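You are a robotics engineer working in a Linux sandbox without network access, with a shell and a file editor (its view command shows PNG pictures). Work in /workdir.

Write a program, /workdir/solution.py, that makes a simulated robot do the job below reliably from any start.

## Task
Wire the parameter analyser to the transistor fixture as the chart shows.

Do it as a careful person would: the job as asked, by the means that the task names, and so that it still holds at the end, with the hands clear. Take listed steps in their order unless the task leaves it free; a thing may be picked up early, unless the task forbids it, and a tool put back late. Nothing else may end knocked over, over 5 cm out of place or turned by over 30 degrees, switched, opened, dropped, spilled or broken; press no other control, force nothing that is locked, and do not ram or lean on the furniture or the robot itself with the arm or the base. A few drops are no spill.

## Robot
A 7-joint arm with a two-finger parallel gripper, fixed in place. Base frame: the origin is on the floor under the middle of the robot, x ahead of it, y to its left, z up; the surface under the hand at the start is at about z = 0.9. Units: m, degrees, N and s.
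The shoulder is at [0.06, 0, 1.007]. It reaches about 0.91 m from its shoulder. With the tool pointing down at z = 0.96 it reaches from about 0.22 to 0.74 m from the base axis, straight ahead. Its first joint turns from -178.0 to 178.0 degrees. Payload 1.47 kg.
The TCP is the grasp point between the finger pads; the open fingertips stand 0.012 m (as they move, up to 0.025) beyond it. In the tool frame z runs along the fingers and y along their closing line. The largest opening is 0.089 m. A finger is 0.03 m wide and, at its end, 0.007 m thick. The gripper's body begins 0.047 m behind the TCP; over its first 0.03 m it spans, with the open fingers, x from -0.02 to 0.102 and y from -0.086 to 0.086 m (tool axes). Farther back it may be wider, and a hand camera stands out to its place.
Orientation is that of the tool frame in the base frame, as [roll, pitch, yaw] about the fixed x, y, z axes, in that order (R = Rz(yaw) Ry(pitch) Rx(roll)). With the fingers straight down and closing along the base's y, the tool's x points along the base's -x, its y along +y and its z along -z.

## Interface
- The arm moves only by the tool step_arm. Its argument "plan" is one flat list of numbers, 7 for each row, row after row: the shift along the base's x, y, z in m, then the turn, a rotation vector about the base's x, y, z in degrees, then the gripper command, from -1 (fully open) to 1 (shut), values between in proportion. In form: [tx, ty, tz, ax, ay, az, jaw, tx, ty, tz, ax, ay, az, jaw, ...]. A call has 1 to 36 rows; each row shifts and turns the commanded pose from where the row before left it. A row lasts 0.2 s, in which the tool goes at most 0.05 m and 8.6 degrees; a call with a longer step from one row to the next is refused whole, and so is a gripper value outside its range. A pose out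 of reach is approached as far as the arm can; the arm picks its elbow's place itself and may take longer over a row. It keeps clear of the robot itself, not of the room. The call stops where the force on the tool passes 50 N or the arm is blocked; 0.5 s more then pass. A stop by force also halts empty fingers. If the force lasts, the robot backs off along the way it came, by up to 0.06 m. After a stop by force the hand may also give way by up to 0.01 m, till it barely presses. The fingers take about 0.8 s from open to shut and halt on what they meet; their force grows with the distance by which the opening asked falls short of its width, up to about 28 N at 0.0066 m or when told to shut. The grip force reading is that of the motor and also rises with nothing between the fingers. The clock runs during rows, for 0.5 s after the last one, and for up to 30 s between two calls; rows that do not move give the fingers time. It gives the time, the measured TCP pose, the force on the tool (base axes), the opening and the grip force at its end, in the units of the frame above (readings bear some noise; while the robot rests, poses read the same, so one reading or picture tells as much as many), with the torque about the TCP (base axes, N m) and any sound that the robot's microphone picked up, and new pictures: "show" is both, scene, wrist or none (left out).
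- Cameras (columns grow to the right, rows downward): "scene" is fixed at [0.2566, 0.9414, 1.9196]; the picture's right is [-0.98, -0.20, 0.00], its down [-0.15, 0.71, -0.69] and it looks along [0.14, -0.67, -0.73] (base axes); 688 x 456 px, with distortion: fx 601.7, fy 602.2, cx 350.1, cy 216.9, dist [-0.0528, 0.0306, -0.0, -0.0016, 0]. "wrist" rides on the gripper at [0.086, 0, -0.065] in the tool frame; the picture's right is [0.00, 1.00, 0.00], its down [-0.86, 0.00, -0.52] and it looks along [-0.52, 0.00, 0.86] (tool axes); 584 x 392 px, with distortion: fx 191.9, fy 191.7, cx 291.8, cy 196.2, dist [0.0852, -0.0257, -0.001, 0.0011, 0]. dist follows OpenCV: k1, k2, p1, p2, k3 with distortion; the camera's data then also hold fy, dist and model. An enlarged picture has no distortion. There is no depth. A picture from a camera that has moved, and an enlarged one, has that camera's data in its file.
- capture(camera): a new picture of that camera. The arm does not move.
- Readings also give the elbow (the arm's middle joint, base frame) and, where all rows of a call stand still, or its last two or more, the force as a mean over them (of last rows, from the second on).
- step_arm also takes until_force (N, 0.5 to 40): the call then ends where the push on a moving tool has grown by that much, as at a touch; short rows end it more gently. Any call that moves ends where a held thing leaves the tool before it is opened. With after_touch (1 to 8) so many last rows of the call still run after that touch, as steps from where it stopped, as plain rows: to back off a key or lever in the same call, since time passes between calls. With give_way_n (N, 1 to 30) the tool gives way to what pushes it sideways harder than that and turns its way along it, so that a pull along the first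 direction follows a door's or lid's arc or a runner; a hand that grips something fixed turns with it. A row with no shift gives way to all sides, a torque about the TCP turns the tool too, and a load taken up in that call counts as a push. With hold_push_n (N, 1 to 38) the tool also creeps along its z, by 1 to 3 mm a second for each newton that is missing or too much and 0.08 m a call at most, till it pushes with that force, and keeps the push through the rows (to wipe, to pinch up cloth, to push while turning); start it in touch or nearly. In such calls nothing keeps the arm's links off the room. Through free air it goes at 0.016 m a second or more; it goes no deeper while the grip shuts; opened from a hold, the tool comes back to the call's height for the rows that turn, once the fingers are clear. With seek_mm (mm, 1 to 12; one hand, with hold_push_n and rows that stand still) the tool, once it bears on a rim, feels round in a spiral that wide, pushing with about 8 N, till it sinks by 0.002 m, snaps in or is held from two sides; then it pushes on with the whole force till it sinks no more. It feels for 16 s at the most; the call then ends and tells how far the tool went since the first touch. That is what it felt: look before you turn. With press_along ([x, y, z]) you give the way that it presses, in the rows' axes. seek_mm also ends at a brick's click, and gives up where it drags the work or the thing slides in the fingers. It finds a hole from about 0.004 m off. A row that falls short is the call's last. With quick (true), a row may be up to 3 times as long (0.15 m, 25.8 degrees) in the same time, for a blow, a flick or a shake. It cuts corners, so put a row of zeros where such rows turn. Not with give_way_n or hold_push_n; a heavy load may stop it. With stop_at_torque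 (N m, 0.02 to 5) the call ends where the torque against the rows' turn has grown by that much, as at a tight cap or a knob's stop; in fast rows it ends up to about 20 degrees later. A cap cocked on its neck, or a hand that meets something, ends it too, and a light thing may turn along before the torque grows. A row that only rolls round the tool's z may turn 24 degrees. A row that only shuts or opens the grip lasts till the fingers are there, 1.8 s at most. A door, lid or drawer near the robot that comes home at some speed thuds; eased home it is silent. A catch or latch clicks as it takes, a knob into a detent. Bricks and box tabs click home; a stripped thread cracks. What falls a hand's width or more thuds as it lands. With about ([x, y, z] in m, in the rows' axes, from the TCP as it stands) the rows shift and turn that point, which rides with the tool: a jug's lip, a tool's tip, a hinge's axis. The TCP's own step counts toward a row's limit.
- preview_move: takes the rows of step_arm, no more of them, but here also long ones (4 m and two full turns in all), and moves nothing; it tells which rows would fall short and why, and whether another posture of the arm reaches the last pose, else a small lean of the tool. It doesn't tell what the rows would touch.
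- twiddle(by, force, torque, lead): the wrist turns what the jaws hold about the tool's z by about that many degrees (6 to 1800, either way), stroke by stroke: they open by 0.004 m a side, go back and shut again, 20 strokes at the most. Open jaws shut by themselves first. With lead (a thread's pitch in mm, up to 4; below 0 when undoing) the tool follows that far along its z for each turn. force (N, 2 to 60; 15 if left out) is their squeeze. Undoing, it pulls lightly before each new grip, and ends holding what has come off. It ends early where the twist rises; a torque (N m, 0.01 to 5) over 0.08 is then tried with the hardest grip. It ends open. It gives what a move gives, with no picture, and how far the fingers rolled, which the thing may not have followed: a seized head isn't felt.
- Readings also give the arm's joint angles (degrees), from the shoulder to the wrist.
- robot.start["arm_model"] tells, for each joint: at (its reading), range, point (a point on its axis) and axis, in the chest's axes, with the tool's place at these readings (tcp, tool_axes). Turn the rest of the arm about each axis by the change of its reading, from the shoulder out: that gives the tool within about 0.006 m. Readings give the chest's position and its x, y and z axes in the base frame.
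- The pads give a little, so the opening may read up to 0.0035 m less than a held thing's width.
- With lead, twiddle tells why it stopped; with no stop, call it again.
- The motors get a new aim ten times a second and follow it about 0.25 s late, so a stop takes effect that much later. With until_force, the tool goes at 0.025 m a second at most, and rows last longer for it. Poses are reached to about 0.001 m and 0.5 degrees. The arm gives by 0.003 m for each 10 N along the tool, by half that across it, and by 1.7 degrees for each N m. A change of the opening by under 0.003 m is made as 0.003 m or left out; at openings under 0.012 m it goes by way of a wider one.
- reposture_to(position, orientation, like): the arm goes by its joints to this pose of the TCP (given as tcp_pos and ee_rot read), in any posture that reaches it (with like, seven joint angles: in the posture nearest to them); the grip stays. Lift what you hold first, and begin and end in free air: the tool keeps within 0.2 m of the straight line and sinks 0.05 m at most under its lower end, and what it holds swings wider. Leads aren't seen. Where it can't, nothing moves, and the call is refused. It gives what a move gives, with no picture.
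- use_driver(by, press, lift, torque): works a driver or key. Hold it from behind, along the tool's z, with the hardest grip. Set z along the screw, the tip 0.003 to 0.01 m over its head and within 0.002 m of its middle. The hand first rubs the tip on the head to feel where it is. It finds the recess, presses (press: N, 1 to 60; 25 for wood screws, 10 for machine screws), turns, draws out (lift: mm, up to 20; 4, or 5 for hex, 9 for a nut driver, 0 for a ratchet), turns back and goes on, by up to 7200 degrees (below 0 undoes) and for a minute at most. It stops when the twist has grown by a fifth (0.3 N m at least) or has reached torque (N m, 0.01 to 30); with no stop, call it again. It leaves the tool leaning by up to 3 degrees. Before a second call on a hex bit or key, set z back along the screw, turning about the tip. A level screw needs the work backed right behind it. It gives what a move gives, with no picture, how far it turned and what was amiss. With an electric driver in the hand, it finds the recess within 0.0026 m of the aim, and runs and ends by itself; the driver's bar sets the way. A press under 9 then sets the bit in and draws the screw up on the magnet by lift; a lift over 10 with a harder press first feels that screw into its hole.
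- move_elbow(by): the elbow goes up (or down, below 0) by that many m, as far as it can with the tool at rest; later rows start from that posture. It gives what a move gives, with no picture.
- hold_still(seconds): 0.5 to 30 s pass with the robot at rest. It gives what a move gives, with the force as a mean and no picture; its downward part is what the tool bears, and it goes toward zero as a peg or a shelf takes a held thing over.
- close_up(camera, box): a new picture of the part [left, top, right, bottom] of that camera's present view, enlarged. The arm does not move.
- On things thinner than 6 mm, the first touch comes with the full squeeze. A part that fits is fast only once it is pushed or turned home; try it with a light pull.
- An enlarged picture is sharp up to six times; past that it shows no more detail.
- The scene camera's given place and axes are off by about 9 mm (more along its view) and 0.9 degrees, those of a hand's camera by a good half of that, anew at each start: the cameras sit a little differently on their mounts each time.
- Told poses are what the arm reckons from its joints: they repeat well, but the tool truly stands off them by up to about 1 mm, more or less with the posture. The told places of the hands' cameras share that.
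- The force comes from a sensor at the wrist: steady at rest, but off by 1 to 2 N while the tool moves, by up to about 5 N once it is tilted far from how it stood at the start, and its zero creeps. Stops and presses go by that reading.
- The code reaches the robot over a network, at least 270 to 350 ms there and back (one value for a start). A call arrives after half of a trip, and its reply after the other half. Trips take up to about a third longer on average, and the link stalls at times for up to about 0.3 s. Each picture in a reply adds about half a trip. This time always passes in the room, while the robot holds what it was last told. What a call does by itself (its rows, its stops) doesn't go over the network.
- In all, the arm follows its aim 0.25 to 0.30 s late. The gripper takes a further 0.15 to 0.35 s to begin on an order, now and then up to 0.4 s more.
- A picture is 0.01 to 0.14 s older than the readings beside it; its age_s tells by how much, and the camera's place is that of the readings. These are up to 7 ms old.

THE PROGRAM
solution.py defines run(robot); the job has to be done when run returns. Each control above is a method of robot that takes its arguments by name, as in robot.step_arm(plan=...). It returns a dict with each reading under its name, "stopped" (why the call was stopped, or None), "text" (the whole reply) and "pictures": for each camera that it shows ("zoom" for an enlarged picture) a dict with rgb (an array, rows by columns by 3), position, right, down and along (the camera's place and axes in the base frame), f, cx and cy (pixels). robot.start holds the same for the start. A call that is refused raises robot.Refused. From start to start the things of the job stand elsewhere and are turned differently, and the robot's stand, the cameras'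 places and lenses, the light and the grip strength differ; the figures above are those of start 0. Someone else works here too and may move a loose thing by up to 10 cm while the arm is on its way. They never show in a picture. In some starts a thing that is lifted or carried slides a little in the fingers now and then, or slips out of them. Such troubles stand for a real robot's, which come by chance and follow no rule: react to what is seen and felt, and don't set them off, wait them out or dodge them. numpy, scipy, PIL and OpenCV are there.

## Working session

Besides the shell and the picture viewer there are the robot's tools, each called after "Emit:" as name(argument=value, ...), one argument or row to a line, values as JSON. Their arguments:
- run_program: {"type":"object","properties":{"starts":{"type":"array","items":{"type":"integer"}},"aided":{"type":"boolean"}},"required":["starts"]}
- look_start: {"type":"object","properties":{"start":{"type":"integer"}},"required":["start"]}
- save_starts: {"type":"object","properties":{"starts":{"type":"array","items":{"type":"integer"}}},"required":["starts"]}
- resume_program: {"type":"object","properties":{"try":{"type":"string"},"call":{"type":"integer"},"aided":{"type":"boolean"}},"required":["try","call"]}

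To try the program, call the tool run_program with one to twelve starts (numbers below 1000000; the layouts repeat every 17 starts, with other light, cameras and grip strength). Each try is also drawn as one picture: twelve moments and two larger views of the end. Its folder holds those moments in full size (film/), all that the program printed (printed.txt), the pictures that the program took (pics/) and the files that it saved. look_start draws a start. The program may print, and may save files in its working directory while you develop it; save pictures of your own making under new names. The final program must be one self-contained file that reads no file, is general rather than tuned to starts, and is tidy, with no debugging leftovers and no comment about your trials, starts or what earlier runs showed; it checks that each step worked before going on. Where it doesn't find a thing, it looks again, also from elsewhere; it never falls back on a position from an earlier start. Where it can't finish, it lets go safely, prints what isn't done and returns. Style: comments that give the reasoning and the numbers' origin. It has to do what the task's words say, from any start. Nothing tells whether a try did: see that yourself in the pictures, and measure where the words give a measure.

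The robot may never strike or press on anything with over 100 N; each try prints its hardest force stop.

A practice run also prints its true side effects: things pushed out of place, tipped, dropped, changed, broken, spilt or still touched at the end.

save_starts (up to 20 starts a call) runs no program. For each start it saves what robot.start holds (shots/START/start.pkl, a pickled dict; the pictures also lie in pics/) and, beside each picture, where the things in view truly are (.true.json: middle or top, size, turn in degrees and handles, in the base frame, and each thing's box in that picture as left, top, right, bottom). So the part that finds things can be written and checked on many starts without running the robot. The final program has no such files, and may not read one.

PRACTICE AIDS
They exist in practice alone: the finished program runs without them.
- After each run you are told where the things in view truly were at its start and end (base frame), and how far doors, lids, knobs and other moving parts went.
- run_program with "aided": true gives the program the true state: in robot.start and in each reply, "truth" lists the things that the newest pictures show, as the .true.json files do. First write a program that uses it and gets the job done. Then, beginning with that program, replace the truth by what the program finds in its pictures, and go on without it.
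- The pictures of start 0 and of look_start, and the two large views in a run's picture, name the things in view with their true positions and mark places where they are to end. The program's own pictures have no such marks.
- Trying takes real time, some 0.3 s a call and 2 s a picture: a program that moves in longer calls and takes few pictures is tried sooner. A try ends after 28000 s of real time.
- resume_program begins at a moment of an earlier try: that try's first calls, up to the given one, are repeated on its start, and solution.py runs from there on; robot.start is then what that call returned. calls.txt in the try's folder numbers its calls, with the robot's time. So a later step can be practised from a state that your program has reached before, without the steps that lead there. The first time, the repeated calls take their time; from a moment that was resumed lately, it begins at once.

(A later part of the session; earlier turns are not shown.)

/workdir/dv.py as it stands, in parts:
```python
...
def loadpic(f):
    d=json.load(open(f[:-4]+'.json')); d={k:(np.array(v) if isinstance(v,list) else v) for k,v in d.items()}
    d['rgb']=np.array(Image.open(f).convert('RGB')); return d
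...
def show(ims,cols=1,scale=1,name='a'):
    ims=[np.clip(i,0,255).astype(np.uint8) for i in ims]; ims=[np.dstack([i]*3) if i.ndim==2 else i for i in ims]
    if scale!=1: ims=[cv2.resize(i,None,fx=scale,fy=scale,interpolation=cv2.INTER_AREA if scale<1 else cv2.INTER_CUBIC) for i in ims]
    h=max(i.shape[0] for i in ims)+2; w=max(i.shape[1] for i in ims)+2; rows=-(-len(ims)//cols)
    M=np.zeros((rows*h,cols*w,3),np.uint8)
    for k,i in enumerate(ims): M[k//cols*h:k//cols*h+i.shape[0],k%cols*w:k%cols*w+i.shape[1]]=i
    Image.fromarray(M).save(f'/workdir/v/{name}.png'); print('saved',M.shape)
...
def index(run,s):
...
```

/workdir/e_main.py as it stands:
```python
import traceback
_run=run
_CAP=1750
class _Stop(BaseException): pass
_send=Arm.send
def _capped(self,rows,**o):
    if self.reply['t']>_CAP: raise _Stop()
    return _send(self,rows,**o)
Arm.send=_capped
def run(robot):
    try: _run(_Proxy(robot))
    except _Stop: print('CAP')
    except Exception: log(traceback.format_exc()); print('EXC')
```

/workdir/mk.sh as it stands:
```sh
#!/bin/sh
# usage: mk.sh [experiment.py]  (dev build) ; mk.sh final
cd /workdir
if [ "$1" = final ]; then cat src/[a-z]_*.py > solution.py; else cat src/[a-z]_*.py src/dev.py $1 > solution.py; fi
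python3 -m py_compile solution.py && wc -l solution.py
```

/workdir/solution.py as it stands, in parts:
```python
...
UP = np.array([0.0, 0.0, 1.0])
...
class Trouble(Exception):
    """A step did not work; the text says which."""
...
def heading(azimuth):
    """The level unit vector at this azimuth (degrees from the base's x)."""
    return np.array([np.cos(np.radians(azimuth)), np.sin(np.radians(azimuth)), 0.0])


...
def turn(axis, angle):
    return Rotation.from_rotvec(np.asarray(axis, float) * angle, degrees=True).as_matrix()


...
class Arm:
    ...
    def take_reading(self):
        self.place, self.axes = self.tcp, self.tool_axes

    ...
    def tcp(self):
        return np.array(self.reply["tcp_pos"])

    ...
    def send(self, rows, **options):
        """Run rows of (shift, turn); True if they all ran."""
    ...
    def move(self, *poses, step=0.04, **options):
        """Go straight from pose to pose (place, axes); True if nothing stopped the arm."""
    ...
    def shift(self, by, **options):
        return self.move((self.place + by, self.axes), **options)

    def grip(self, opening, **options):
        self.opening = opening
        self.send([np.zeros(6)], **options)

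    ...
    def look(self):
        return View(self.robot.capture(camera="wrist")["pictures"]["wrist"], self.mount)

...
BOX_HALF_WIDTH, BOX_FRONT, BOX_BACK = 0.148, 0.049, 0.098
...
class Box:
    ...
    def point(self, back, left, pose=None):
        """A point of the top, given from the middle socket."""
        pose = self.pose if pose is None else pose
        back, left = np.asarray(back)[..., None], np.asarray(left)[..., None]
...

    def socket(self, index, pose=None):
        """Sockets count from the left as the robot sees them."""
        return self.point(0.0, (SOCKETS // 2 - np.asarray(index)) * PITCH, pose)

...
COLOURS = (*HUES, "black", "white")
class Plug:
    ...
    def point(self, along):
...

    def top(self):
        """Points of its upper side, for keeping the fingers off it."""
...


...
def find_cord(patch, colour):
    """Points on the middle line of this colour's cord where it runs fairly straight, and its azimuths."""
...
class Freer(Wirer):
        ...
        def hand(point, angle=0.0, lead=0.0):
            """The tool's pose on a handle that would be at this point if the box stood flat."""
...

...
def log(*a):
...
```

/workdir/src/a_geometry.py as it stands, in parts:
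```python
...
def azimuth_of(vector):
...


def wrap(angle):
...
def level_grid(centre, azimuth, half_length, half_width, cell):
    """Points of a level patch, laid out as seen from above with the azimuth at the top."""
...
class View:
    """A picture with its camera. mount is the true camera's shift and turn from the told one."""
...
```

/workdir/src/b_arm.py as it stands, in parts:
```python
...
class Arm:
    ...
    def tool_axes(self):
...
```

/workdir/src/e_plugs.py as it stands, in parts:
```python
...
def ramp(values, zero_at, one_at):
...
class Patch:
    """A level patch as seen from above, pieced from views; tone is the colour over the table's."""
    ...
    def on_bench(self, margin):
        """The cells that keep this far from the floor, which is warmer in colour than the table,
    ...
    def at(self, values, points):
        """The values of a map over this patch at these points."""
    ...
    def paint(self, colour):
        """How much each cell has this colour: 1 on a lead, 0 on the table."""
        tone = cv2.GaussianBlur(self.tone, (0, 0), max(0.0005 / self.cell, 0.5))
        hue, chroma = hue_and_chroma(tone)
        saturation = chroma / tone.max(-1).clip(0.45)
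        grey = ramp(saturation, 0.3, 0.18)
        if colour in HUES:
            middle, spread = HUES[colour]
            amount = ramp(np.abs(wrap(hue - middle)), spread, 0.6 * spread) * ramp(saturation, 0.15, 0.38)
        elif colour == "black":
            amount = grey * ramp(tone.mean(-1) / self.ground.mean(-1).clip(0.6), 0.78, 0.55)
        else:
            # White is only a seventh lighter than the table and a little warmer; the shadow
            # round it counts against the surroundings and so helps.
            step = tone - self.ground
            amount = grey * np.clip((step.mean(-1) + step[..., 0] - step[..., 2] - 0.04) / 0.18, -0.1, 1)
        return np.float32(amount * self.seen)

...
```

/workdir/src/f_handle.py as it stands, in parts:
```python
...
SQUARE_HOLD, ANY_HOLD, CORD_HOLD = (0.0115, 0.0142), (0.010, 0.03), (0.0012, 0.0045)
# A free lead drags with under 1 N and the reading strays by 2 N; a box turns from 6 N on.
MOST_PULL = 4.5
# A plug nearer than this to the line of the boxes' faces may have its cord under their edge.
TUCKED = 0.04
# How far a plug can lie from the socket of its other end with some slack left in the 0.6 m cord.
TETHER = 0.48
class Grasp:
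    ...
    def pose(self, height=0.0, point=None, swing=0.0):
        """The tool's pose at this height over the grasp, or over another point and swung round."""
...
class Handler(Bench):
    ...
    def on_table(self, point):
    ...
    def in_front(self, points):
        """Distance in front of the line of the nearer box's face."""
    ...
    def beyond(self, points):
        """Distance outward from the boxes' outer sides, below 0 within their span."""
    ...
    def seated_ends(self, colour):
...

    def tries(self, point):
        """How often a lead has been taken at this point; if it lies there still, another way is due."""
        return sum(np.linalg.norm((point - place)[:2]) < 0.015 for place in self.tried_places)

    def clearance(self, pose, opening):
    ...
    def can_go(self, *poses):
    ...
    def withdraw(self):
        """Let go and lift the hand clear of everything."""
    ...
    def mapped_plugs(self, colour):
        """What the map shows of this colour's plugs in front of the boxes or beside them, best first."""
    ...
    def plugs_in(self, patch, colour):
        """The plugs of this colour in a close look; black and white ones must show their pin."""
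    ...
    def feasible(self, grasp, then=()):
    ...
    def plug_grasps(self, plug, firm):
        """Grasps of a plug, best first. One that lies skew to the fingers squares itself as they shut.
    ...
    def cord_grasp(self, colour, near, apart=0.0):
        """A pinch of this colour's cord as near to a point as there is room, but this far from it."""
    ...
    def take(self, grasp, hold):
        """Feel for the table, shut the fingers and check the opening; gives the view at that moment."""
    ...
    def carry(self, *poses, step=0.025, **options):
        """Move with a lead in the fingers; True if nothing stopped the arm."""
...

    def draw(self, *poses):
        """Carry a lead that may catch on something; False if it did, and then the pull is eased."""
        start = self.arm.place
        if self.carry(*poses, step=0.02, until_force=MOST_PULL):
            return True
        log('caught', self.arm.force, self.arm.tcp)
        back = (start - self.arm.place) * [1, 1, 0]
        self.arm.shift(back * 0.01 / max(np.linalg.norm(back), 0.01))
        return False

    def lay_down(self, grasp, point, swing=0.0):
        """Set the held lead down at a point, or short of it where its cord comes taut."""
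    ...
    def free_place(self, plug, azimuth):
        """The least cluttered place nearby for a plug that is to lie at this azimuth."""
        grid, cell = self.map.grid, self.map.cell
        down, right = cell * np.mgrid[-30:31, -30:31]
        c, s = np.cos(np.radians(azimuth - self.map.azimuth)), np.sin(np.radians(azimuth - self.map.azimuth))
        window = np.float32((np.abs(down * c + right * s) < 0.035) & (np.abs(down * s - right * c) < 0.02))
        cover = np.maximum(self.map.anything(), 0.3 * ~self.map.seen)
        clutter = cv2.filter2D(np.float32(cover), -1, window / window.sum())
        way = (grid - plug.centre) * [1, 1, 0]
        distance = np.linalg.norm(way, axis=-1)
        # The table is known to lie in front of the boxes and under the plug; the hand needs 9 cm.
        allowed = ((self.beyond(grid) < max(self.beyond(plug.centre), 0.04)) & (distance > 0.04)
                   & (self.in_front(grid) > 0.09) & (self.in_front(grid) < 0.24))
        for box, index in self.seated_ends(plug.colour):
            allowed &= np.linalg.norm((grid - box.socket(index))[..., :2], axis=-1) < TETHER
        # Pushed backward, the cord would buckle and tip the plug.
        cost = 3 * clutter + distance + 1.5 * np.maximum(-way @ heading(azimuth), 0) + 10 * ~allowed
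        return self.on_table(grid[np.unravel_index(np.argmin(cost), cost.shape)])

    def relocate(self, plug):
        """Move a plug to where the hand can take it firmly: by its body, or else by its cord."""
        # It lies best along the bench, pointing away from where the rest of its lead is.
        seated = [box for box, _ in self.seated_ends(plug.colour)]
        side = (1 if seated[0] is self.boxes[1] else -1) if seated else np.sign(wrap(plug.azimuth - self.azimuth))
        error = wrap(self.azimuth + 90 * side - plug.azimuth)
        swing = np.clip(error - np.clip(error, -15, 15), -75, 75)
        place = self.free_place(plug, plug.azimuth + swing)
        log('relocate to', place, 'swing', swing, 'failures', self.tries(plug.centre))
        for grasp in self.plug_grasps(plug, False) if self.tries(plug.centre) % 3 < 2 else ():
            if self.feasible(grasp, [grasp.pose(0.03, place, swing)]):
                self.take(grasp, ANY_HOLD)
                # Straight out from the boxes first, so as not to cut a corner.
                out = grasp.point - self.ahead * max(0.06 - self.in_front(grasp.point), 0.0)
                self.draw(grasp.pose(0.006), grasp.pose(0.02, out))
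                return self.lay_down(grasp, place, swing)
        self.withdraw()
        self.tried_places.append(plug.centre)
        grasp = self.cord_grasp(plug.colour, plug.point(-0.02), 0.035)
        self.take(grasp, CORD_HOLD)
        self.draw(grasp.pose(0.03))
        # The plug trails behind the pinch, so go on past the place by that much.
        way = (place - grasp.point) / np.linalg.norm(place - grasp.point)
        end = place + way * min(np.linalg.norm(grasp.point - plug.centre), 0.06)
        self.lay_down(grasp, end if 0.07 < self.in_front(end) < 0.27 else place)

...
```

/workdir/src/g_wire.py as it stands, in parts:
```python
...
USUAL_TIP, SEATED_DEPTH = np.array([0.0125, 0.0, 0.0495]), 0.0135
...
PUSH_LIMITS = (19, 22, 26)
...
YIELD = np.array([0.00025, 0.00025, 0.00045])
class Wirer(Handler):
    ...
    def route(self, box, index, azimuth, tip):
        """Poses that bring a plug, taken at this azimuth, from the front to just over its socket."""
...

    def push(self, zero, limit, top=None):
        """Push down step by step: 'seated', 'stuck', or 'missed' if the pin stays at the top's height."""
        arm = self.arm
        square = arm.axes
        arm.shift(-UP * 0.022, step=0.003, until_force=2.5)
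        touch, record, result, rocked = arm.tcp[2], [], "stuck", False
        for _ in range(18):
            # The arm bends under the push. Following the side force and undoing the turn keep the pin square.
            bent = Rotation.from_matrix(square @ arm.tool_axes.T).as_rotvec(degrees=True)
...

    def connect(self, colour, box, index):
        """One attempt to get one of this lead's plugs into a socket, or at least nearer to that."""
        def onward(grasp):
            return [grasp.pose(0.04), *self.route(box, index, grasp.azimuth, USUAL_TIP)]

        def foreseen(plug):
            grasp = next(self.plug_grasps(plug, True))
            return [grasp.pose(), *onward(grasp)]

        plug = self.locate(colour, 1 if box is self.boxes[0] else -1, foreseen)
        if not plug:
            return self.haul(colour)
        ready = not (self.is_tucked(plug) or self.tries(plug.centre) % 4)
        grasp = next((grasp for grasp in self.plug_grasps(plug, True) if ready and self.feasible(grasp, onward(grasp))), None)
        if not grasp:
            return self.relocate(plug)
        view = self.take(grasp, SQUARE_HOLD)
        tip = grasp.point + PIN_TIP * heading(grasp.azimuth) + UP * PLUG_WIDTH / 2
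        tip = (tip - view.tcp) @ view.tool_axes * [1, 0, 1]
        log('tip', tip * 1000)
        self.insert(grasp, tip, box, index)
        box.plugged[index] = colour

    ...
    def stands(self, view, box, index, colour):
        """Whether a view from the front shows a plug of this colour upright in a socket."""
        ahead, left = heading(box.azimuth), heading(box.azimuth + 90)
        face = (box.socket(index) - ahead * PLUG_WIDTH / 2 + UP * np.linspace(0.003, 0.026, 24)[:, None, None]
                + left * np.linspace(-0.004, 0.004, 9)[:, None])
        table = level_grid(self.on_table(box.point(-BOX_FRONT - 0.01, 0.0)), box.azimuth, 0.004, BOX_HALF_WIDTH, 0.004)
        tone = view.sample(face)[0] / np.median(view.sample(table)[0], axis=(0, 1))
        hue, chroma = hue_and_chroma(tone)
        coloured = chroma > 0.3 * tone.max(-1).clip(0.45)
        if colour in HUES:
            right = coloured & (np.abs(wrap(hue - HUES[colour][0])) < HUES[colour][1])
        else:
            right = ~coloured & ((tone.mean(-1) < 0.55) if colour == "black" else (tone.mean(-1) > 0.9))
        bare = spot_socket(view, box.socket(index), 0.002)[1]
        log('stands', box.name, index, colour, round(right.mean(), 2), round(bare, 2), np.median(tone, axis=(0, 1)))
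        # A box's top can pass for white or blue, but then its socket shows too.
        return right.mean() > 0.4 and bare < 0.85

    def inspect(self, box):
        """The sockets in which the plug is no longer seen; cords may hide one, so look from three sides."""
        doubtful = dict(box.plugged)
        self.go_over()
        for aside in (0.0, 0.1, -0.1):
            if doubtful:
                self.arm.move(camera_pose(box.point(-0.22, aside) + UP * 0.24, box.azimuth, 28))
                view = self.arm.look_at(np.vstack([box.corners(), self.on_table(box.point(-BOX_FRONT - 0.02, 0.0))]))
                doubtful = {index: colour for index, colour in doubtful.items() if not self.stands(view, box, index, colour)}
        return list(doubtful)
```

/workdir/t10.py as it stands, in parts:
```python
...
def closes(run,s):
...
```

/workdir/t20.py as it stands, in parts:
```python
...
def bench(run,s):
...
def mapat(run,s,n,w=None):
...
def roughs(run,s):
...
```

```bash
cd /workdir && python3 - <<'EOF'
def sub(f,a,b):
    t=open(f).read(); assert t.count(a)==1,(f,a[:60],t.count(a)); open(f,'w').write(t.replace(a,b))
sub('src/e_plugs.py','''            amount = grey * ramp(tone.mean(-1) / self.ground.mean(-1).clip(0.6), 0.78, 0.55)
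''','''            # Black gives 0.3 of the table's light and a shadow 0.6; from afar, blur lightens a cord.
            dark = 0.55 if self.cell > 0.001 else 0.38
            amount = grey * ramp(tone.mean(-1) / self.ground.mean(-1).clip(0.6), dark + 0.23, dark)
''')
EOF
cat > t23.py <<'EOF'
from t20 import *
from t10 import closes
for run,S in ((33,(34,35,36,37,38,39,40,41,42,44,47)),):
  for s in S:
    w=bench(run,s); out=[]
    for c in closes(run,s):
        if not c['v'] or c['title'][0]!='black': continue
        v=View(loadpic(c['f']),w.arm.mount); p=np.array(c['v'][:3]); az=c['v'][3]
        g=level_grid(p,azimuth_of(v.tool_axes[:,0]),0.06,0.087,0.0005); P=Patch([v],g,w.hidden)
        f=w.plugs_in(P,'black')
        out.append(f"{c['v'][4]}>"+','.join(f"{q.score:.2f}/{np.linalg.norm(q.centre-p)*1000:.1f}/{wrap(q.azimuth-az):.0f}" for q in f))
    print(s,' '.join(out))
EOF
python3 t23.py
```

```text
34 0.86>0.92/0.4/0 0.84>0.89/0.2/-0
35 0.96>0.91/0.3/-0 0.85>0.93/0.2/0
36 0.93>0.92/0.4/-2 0.85>0.94/0.2/-0 0.81>0.93/0.3/-0 0.84>0.93/0.1/1 0.81>0.93/0.2/0 0.88>0.91/0.2/-0
37 0.86>0.93/0.5/-0 0.88>0.93/0.4/-1 0.81>0.93/0.2/2 0.81>0.90/0.3/-0 0.77>0.90/0.5/-1 0.84>0.93/0.2/-0 0.79>0.92/0.2/-0 0.82>0.92/0.2/0 0.79>0.93/0.3/-0 0.83>0.78/0.3/-0 0.74>0.90/0.2/1 0.81>0.92/0.1/1 0.77>0.92/0.2/2
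38 0.84>0.91/0.3/-1 0.92>0.92/0.2/-1
39 0.77>0.91/0.3/-1 0.8>0.93/0.3/-1 0.83>0.93/0.6/0 0.8>0.93/0.3/-1 0.9>0.93/0.4/-1 0.58> 0.58> 0.85>0.94/0.6/-0 0.8>0.88/0.4/1 0.61> 0.84>0.92/0.4/0
40 0.75>0.93/0.4/0 0.77>0.94/0.5/0 0.74>0.92/0.3/-0 0.77>0.93/0.4/-2 0.81>0.92/0.4/0 0.79>0.93/0.6/-0 0.89>0.92/0.1/1
41 0.85>0.87/0.3/0 0.83>0.89/0.3/-1 0.83>0.89/0.2/0 0.86>0.88/0.3/0 0.85>0.89/0.3/-0 0.88>0.89/0.3/-1 0.9>0.90/0.1/0 0.71>0.78/0.6/-2 0.7>0.77/0.4/-0 0.7>0.78/0.5/-1 0.84>0.83/0.3/0
42 0.83>0.89/0.2/0 0.92>0.90/0.1/-0 0.87>0.88/0.1/-0
44 0.91>0.93/0.6/1 0.84>0.93/0.8/-0
47 0.92>0.93/0.4/-0 0.84>0.92/0.1/1
```

```bash
cd /workdir && python3 - <<'EOF'
def sub(f,a,b):
    t=open(f).read(); assert t.count(a)==1,(f,a[:60],t.count(a)); open(f,'w').write(t.replace(a,b))
def between(f,a,b,new):
    t=open(f).read(); i=t.index(a); j=t.index(b,i) if b else len(t); open(f,'w').write(t[:i]+new+t[j:])
f='src/f_handle.py'
sub(f,'''MOST_PULL = 4.5
''','''MOST_PULL = 4.5
# Upward, a cord may be pulled harder: it takes 17 N to lift a box's edge and 14 N to unplug a plug.
MOST_LIFT = 11
''')
sub(f,'''    def draw(self, *poses):
        """Carry a lead that may catch on something; False if it did, and then the pull is eased."""
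        start = self.arm.place
        if self.carry(*poses, step=0.02, until_force=MOST_PULL):
            return True
        log('caught', self.arm.force, self.arm.tcp)
        back = (start - self.arm.place) * [1, 1, 0]
        self.arm.shift(back * 0.01 / max(np.linalg.norm(back), 0.01))
        return False
''','''    def draw(self, *poses, limit=MOST_PULL):
        """Carry a lead that may catch on something; False if it did, and then the pull is eased."""
        start = self.arm.place
        if self.carry(*poses, step=0.02, until_force=limit):
            return True
        log('caught', self.arm.force, self.arm.tcp)
        back = (start - self.arm.place) * [1, 1, limit > MOST_PULL]
        self.arm.shift(back * 0.01 / max(np.linalg.norm(back), 0.01))
        return False
''')
between(f,'''        # The table is known to lie in front''','''        for box, index in self.seated_ends''','''        # The hand needs 9 cm in front of the boxes.
        allowed = self.map.on_bench(0.06) & (distance > 0.04) & (self.in_front(grid) > 0.09) & (self.in_front(grid) < 0.24)
        allowed &= self.beyond(grid) < max(self.beyond(plug.centre), 0.04)
''')
between(f,'''    def relocate(self, plug):''',None,'''    def peel(self, grasp, plug):
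        """Peel a held lead out from under a box's front edge. Rising by as much as it goes along the
        cord, the hand stands right over the pinch whenever the cord comes taut; so the box stays."""
        along = -self.left * np.sign(heading(plug.azimuth) @ self.left)
        start = grasp.point - self.ahead * max(0.035 - self.in_front(grasp.point), 0.0)
        # A box is 0.3 m wide.
        for length in (0.33, 0.27, 0.2):
            path = [grasp.pose(0.03 + rise, start + rise * (along - self.ahead / 4)) for rise in (0.02, length)]
            if self.can_go(*path):
                log('peel', length)
                self.draw(*path, limit=MOST_LIFT)
                return

    def relocate(self, plug):
        """Move a plug to where the hand can take it firmly: by its body, or else by its cord."""
        # It lies best along the bench, pointing away from where the rest of its lead is.
        seated = [box for box, _ in self.seated_ends(plug.colour)]
        side = (1 if seated[0] is self.boxes[1] else -1) if seated else np.sign(wrap(plug.azimuth - self.azimuth))
        error = wrap(self.azimuth + 90 * side - plug.azimuth)
        swing = np.clip(error - np.clip(error, -15, 15), -75, 75)
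        place = self.free_place(plug, plug.azimuth + swing)
        log('relocate to', place, 'swing', swing, 'failures', self.tries(plug.centre))
        for grasp in self.plug_grasps(plug, False) if self.tries(plug.centre) % 3 < 2 else ():
            if self.feasible(grasp, [grasp.pose(0.03, place, swing)]):
                self.take(grasp, ANY_HOLD)
                break
        else:
            self.withdraw()
            self.tried_places.append(plug.centre)
            grasp = self.cord_grasp(plug.colour, plug.point(-0.02), 0.035)
            self.take(grasp, CORD_HOLD)
            # Near its plug the cord is stiff enough to take the plug along.
            place, swing = self.on_table(grasp.point + place - plug.centre), 0.0
        # Straight out from the boxes first, so as not to cut a corner.
        out = grasp.point - self.ahead * max(0.06 - self.in_front(grasp.point), 0.0)
        if not self.draw(grasp.pose(0.006), grasp.pose(0.02, out), grasp.pose(0.03, place, swing)):
            self.peel(grasp, plug)
        self.lay_down(grasp, place, swing)

    def haul(self, colour):
        """Draw a lead into the open by its cord, when its plug is hidden, lies on a box or hangs off the table."""
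        anchors = [box.socket(index) for box, index in self.seated_ends(colour)] or [box.centre for box in self.boxes]
        goal = self.on_table(np.mean(anchors, axis=0) - self.ahead * (BOX_FRONT + 0.17))
        points = find_cord(self.map, colour)[0]
        points = points[(self.in_front(points) > 0.05) & (self.map.at(self.map.on_bench(0.04), points) > 0.5)]
        if not len(points):
            raise Trouble(f"the {colour} lead was not found")
        # What is farthest from the goal is nearest to the loose end. Places that led to nothing are passed over.
        merits = [min(np.linalg.norm(point - goal), TETHER) - self.tries(point, 0.05) for point in points]
        self.tried_places.append(points[np.argmax(merits)])
        grasp = self.cord_grasp(colour, self.tried_places[-1])
        self.take(grasp, CORD_HOLD)
        # Held high, the cord draws its plug over whatever else stands on the box.
        self.draw(grasp.pose(0.04), grasp.pose(0.14, (grasp.point + goal) / 2), grasp.pose(0.1, goal))
        self.lay_down(grasp, goal)


''')
sub(f,'''    def tries(self, point):
        """How often a lead has been taken at this point; if it lies there still, another way is due."""
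        return sum(np.linalg.norm((point - place)[:2]) < 0.015 for place in self.tried_places)
''','''    def tries(self, point, within=0.015):
        """How often a lead has been taken at this point; if it lies there still, another way is due."""
        return sum(np.linalg.norm((point - place)[:2]) < within for place in self.tried_places)
''')

f='src/g_wire.py'
between(f,'''    def push(self''','''    def connect(self''','''    def push(self, zero, limit, top):
        """Push the held plug down step by step; top is the hand's height with the pin on the box's top.
        Gives 'seated', 'stuck' or 'missed'."""
        arm = self.arm
        square = arm.axes
        arm.shift(-UP * 0.022, step=0.003, until_force=2.5)
        record, rocked = [], False
        for _ in range(18):
            if not rocked and (arm.force - zero)[2] > 13:
                # A pin that is a little askew binds; rocking it round lets it find its line.
                rocked, pivot = True, arm.place + arm.axes @ USUAL_TIP + UP * 0.006
                tilts = [turn(heading(way), 2.0) for way in range(0, 361, 45)] + [np.eye(3)]
                arm.move(*[(pivot + tilt @ (arm.place - pivot), tilt @ arm.axes) for tilt in tilts], step=0.001)
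                record.append('R')
            else:
                # The arm bends under the push. Following the side force and undoing the turn keep the pin square.
                bent = Rotation.from_matrix(square @ arm.tool_axes.T).as_rotvec(degrees=True)
                arm.send([np.r_[(arm.force - zero) * YIELD * [1, 1, 0] - UP * 0.0025, 0.8 * bent]])
            force, depth = (arm.force - zero)[2], top - arm.tcp[2]
            record.append(f"{depth * 1000:.1f}:{force:.0f}({np.hypot(*(arm.force - zero)[:2]):.0f})")
            # In its socket the pin goes 4 mm deep at once, and 8 mm by about 10 N.
            missed = force > (8 if depth < 0.0025 else 15) and depth < 0.006
            if "snap" in arm.heard or missed or force > limit or depth > SEATED_DEPTH + 0.006 or arm.width < SQUARE_HOLD[0]:
                break
        # Take the strain out of the arm, short of pulling at the plug.
        for _ in range(2):
            arm.move((arm.place + (arm.force - zero - UP * 2) * YIELD, square), step=0.01)
        result = "seated" if "snap" in arm.heard else "missed" if missed else "stuck"
        log('push', result, *record)
        return result

    def seat(self, tip, box, index):
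        """Get the plug that is held over a socket into it: 'seated', or what went wrong."""
        arm, axes, back = self.arm, self.arm.axes, heading(box.azimuth)
        # Between the pads the plug can be out of place only along the hand.
        along = np.cross(axes[:, 1], UP)
        along *= np.sign(along @ back)
        zero, arm.heard = arm.force, ""

        def pin_at(offset, height):
            return box.socket(index) + offset + UP * height - axes @ tip, axes

        def lift(height):
            self.carry((np.r_[arm.place[:2], pin_at(0.0, height)[0][2]], axes), step=0.005)

        def go_exactly(pose):
            arm.take_reading(arm.look())
            arm.move(pose, step=0.005)

        # A touch on the top tells how far the pin reaches; a plug that has slid far is taken anew.
        self.carry(pin_at(back * 0.018, 0.009))
        arm.move(pin_at(back * 0.018, -0.008), step=0.002, until_force=3)
        longer = (arm.tcp - pin_at(back * 0.018, 0.0)[0])[2]
        log('touch', round(longer * 1000, 1))
        if not -0.005 < longer < 0.007:
            return "it sits badly in the fingers"
        tip = tip - UP @ axes * longer
        for sweep in (0.0, -0.04, 0.022):
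            if sweep:
                # A cord across the socket keeps the plug from seating; the pin brushes it aside.
                lift(0.01)
                self.carry(*[pin_at(-back * np.sign(sweep) * 0.018, height) for height in (0.01, 0.0015)], step=0.005)
                self.carry(pin_at(back * sweep, 0.0015), step=0.005, until_force=3)
                log('swept', sweep)
            # The socket draws in a pin from 2 mm off, so these steps leave no gap.
            for offset in (0, 0.003, -0.003, 0.006, -0.006, 0.009, -0.009):
                lift(0.006)
                self.carry(pin_at(along * offset, 0.006), step=0.01)
                go_exactly(pin_at(along * offset, 0.006))
                result = self.push(zero, PUSH_LIMITS[0], pin_at(0.0, 0.0)[0][2])
                if result != "missed":
                    break
            for limit in PUSH_LIMITS[1:]:
                if result == "stuck" and arm.width > SQUARE_HOLD[0]:
                    # Let go, the plug stands up straight in its socket, about 10 mm deep.
                    arm.grip(0.021)
                    tip = USUAL_TIP
                    go_exactly(pin_at(0.0, -0.0095))
                    arm.grip(0.0)
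                    result = self.push(zero, limit, pin_at(0.0, 0.0)[0][2])
            if result != "stuck":
                break
        return result

    def insert(self, grasp, tip, box, index):
        """Seat the held plug in its socket and leave it there; if it won't go, lay it back."""
        arm = self.arm
        front, high, over = self.route(box, index, grasp.azimuth, tip)
        axes, result = over[1], "the lead is caught"
        if self.draw(grasp.pose(0.04), front) and arm.width < SQUARE_HOLD[1]:
            if self.draw(high, over):
                result = self.seat(tip, box, index)
            if result == "seated":
                arm.grip(0.024)
                arm.move((arm.place - axes[:, 2] * 0.05, axes), (arm.place - axes[:, 2] * 0.11 + UP * 0.09, axes))
                return
            self.carry((np.r_[arm.place[:2], high[0][2]], axes), step=0.01)
            self.draw(front)
        self.lay_down(grasp, grasp.point)
        raise Trouble(f"the plug did not go into the {box.name}: {result}")

''')
sub(f,'''        table = level_grid(self.on_table(box.point(-BOX_FRONT - 0.01, 0.0)), box.azimuth, 0.004, BOX_HALF_WIDTH, 0.004)
''','''        table = level_grid(self.on_table(box.point(-BOX_FRONT - 0.025, 0.0)), box.azimuth, 0.02, BOX_HALF_WIDTH, 0.004)
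''')
sub(f,'''self.on_table(box.point(-BOX_FRONT - 0.02, 0.0))]))''','''self.on_table(box.point(-BOX_FRONT - 0.05, 0.0))]))''')
EOF
sed -i 's/_CAP=1750/_CAP=2000/' e_main.py; ./mk.sh e_main.py; python3 -c "import ast;ast.parse(open('solution.py').read())"; python3 -m pyflakes solution.py 2>/dev/null | head; cat > t24.py <<'EOF'
from t20 import *
L=[]
for s in (34,36,37,39,40,48):
    for n,col in (roughs(33,s)[0],):
        w=mapat(33,s,n); a=np.clip(w.map.tone*170,0,255); off=~w.map.on_bench(0.01); a[off]=a[off]*0.5+[100,0,0]; L.append(a)
        print(s,{c[:3]:[round(p.score,2) for p in w.mapped_plugs(c)] for c in COLOURS})
show(L,3,0.7)
EOF
python3 t24.py
```

```text
1750 solution.py
34 {'red': [0.93, 0.92], 'ora': [0.9, 0.86], 'yel': [0.9, 0.83, 0.53, 0.52, 0.52, 0.51, 0.5], 'gre': [0.84, 0.79], 'blu': [0.93, 0.89], 'bla': [0.89, 0.88, 0.67, 0.51], 'whi': [0.95, 0.5]}
36 {'red': [0.93, 0.92], 'ora': [0.92, 0.9], 'yel': [0.88, 0.85, 0.69, 0.65, 0.64, 0.56, 0.51, 0.51, 0.51], 'gre': [0.86, 0.8], 'blu': [0.93, 0.92], 'bla': [0.87, 0.86, 0.56, 0.53, 0.52, 0.52, 0.51, 0.51, 0.5], 'whi': [0.99, 0.83]}
37 {'red': [0.9, 0.9], 'ora': [0.93, 0.91, 0.54, 0.53, 0.52, 0.5], 'yel': [0.84, 0.81, 0.51, 0.51, 0.5], 'gre': [0.88, 0.86], 'blu': [0.93, 0.89], 'bla': [0.87, 0.81, 0.71, 0.55, 0.54, 0.52, 0.5], 'whi': [0.89, 0.86]}
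39 {'red': [0.91, 0.89], 'ora': [0.96, 0.91], 'yel': [0.92, 0.89, 0.68, 0.55, 0.53, 0.53, 0.52, 0.52, 0.52, 0.5], 'gre': [0.92, 0.88], 'blu': [0.94, 0.89], 'bla': [0.85, 0.84, 0.7, 0.51], 'whi': [0.93, 0.92, 0.74, 0.54]}
40 {'red': [0.94, 0.92], 'ora': [0.91, 0.9], 'yel': [0.89, 0.86, 0.79, 0.7, 0.7, 0.69, 0.51, 0.51], 'gre': [0.9, 0.87], 'blu': [0.94, 0.89], 'bla': [0.87, 0.85, 0.69, 0.64, 0.59, 0.54, 0.54, 0.52, 0.5], 'whi': [1.03, 1.02]}
48 {'red': [0.94, 0.93], 'ora': [0.91, 0.87], 'yel': [0.76, 0.66, 0.62, 0.55, 0.53, 0.53], 'gre': [0.86, 0.84], 'blu': [0.94, 0.9], 'bla': [0.89, 0.76, 0.72, 0.55, 0.54, 0.53, 0.52, 0.5, 0.5], 'whi': [0.97, 0.92, 0.59]}
saved (602, 1743, 3)
```

View /workdir/v/a.png

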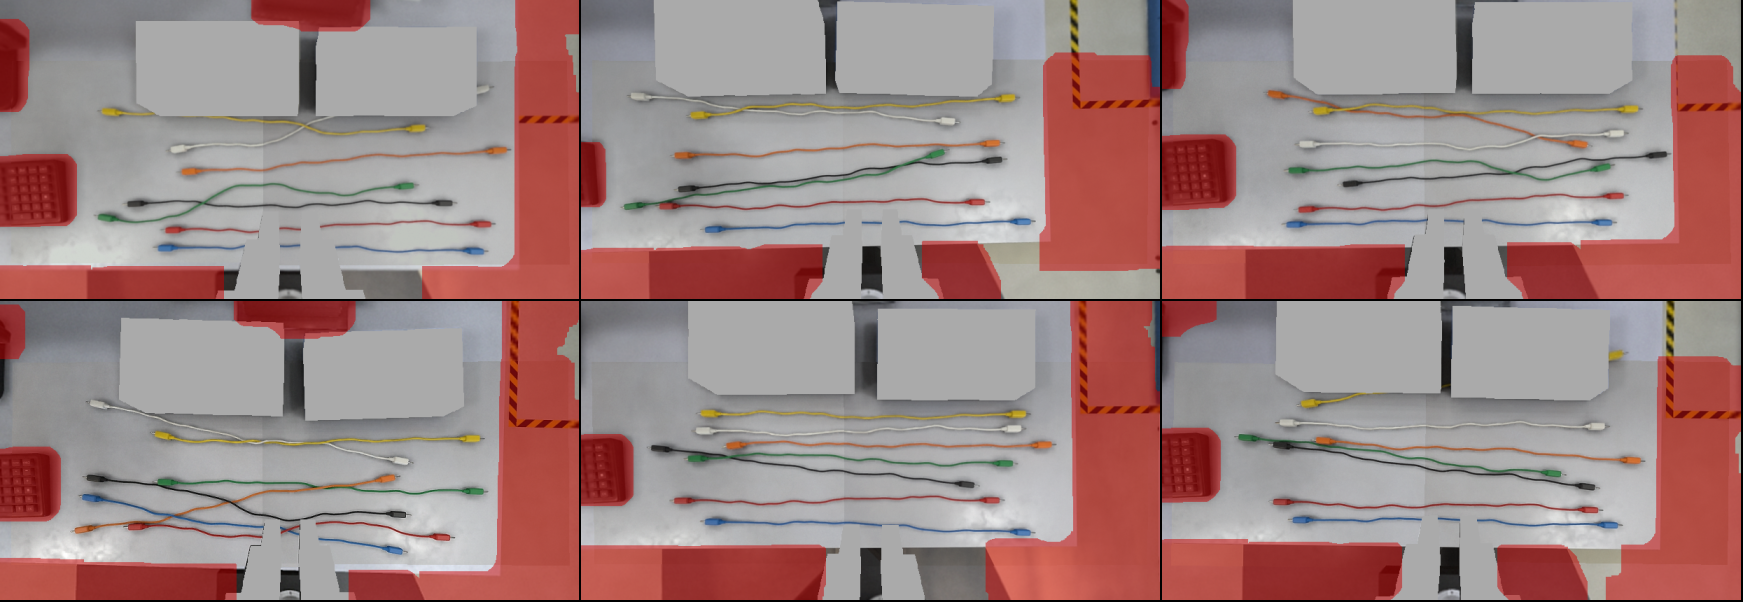

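```bash
cd /workdir && ls && wc -l src/*.py solution.py && cat mk.sh && cat src/dev.py && cat e_main.py
```

```text
__pycache__
ba1.py
bak
dv.py
e_cord.py
e_free.py
e_lift.py
e_main.py
e_pad.py
e_peel.py
e_res.py
e_step.py
e_survey.py
e_tip.py
e_under.py
exp1.py
exp2.py
exp3.py
exp4.py
exp5.py
ih.py
k2.py
kin.py
lg.py
lib.py
m1.py
m2.py
m3.py
mk.sh
mont.py
old_f_work.py
old_g_free_prop.py
old_h_free_one.py
old_h_free_two.py
pics
pu.py
runs
shots
sm.py
solution.py
src
start0
t1.py
t10.py
t11.py
t12.py
t13.py
t14.py
t15.py
t16.py
t17.py
t18.py
t19.py
t2.py
t20.py
t21.py
t22.py
t23.py
t24.py
t3.py
t4.py
t5.py
t6.py
t7.py
t8.py
t9.py
t_find.py
v
   131 src/a_geometry.py
   206 src/b_arm.py
   183 src/c_boxes.py
   123 src/d_bench.py
    27 src/dev.py
   177 src/e_plugs.py
   361 src/f_handle.py
   197 src/g_wire.py
   179 src/h_free.py
   122 src/i_chart.py
    31 src/j_main.py
  1750 solution.py
  3487 total
#!/bin/sh
# usage: mk.sh [experiment.py]  (dev build) ; mk.sh final
cd /workdir
if [ "$1" = final ]; then cat src/[a-z]_*.py > solution.py; else cat src/[a-z]_*.py src/dev.py $1 > solution.py; fi
python3 -m py_compile solution.py && wc -l solution.py


# ---- dev only
_LOG = open('log.txt', 'w')
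def log(*a):
    print(*a, file=_LOG, flush=True)
_CALLS = [0]
class _Proxy:
    def __init__(s, robot): s.r = robot; s.start = robot.start; s.Refused = robot.Refused
    def __getattr__(s, name):
        f = getattr(s.r, name)
        def call(**kw):
            _CALLS[0] += 1
            try: r = f(**kw)
            except s.r.Refused as e:
                log('   .', _CALLS[0], name, 'REFUSED', e); raise
            if 'tcp_pos' in r and name not in ('capture', 'close_up'):
                extra=[l for l in r['text'].split('\n') if l.split(':')[0] not in ('t','tcp_pos','ee_rot','wrist_force','moment','gripper_width','grip_force','joint angles','elbow','chest position','chest axes','mean force') and 'joints allow' not in l and not l.startswith('stopped') and 'picture' not in l]
                log('   .', _CALLS[0], name[:4], r['t'], r['tcp_pos'], 'F', r['wrist_force'], 'w', r['gripper_width'], 'q', [int(v) for v in r['joint angles']], (r['stopped'] or '')[:60], *extra, '[pic]' if r.get('pictures') else '')
            else: log('   .', _CALLS[0], name, kw.get('camera'))
            return r
        return call
np.set_printoptions(precision=4, suppress=True, linewidth=200)
def scene_zoom(w, point, half=150):
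    v = View(w.arm.robot.start['pictures']['scene']); u = v.project(point); H, W = v.rgb.shape[:2]; hv = half * H / W
    x = np.clip(u[0], half, W - half); y = np.clip(u[1], hv, H - hv)
    w.arm.robot.close_up(camera='scene', box=[int(x - half), int(y - hv), int(x + half), int(y + hv)])
import traceback
_run=run
_CAP=2000
class _Stop(BaseException): pass
_send=Arm.send
def _capped(self,rows,**o):
    if self.reply['t']>_CAP: raise _Stop()
    return _send(self,rows,**o)
Arm.send=_capped
def run(robot):
    try: _run(_Proxy(robot))
    except _Stop: print('CAP')
    except Exception: log(traceback.format_exc()); print('EXC')
```

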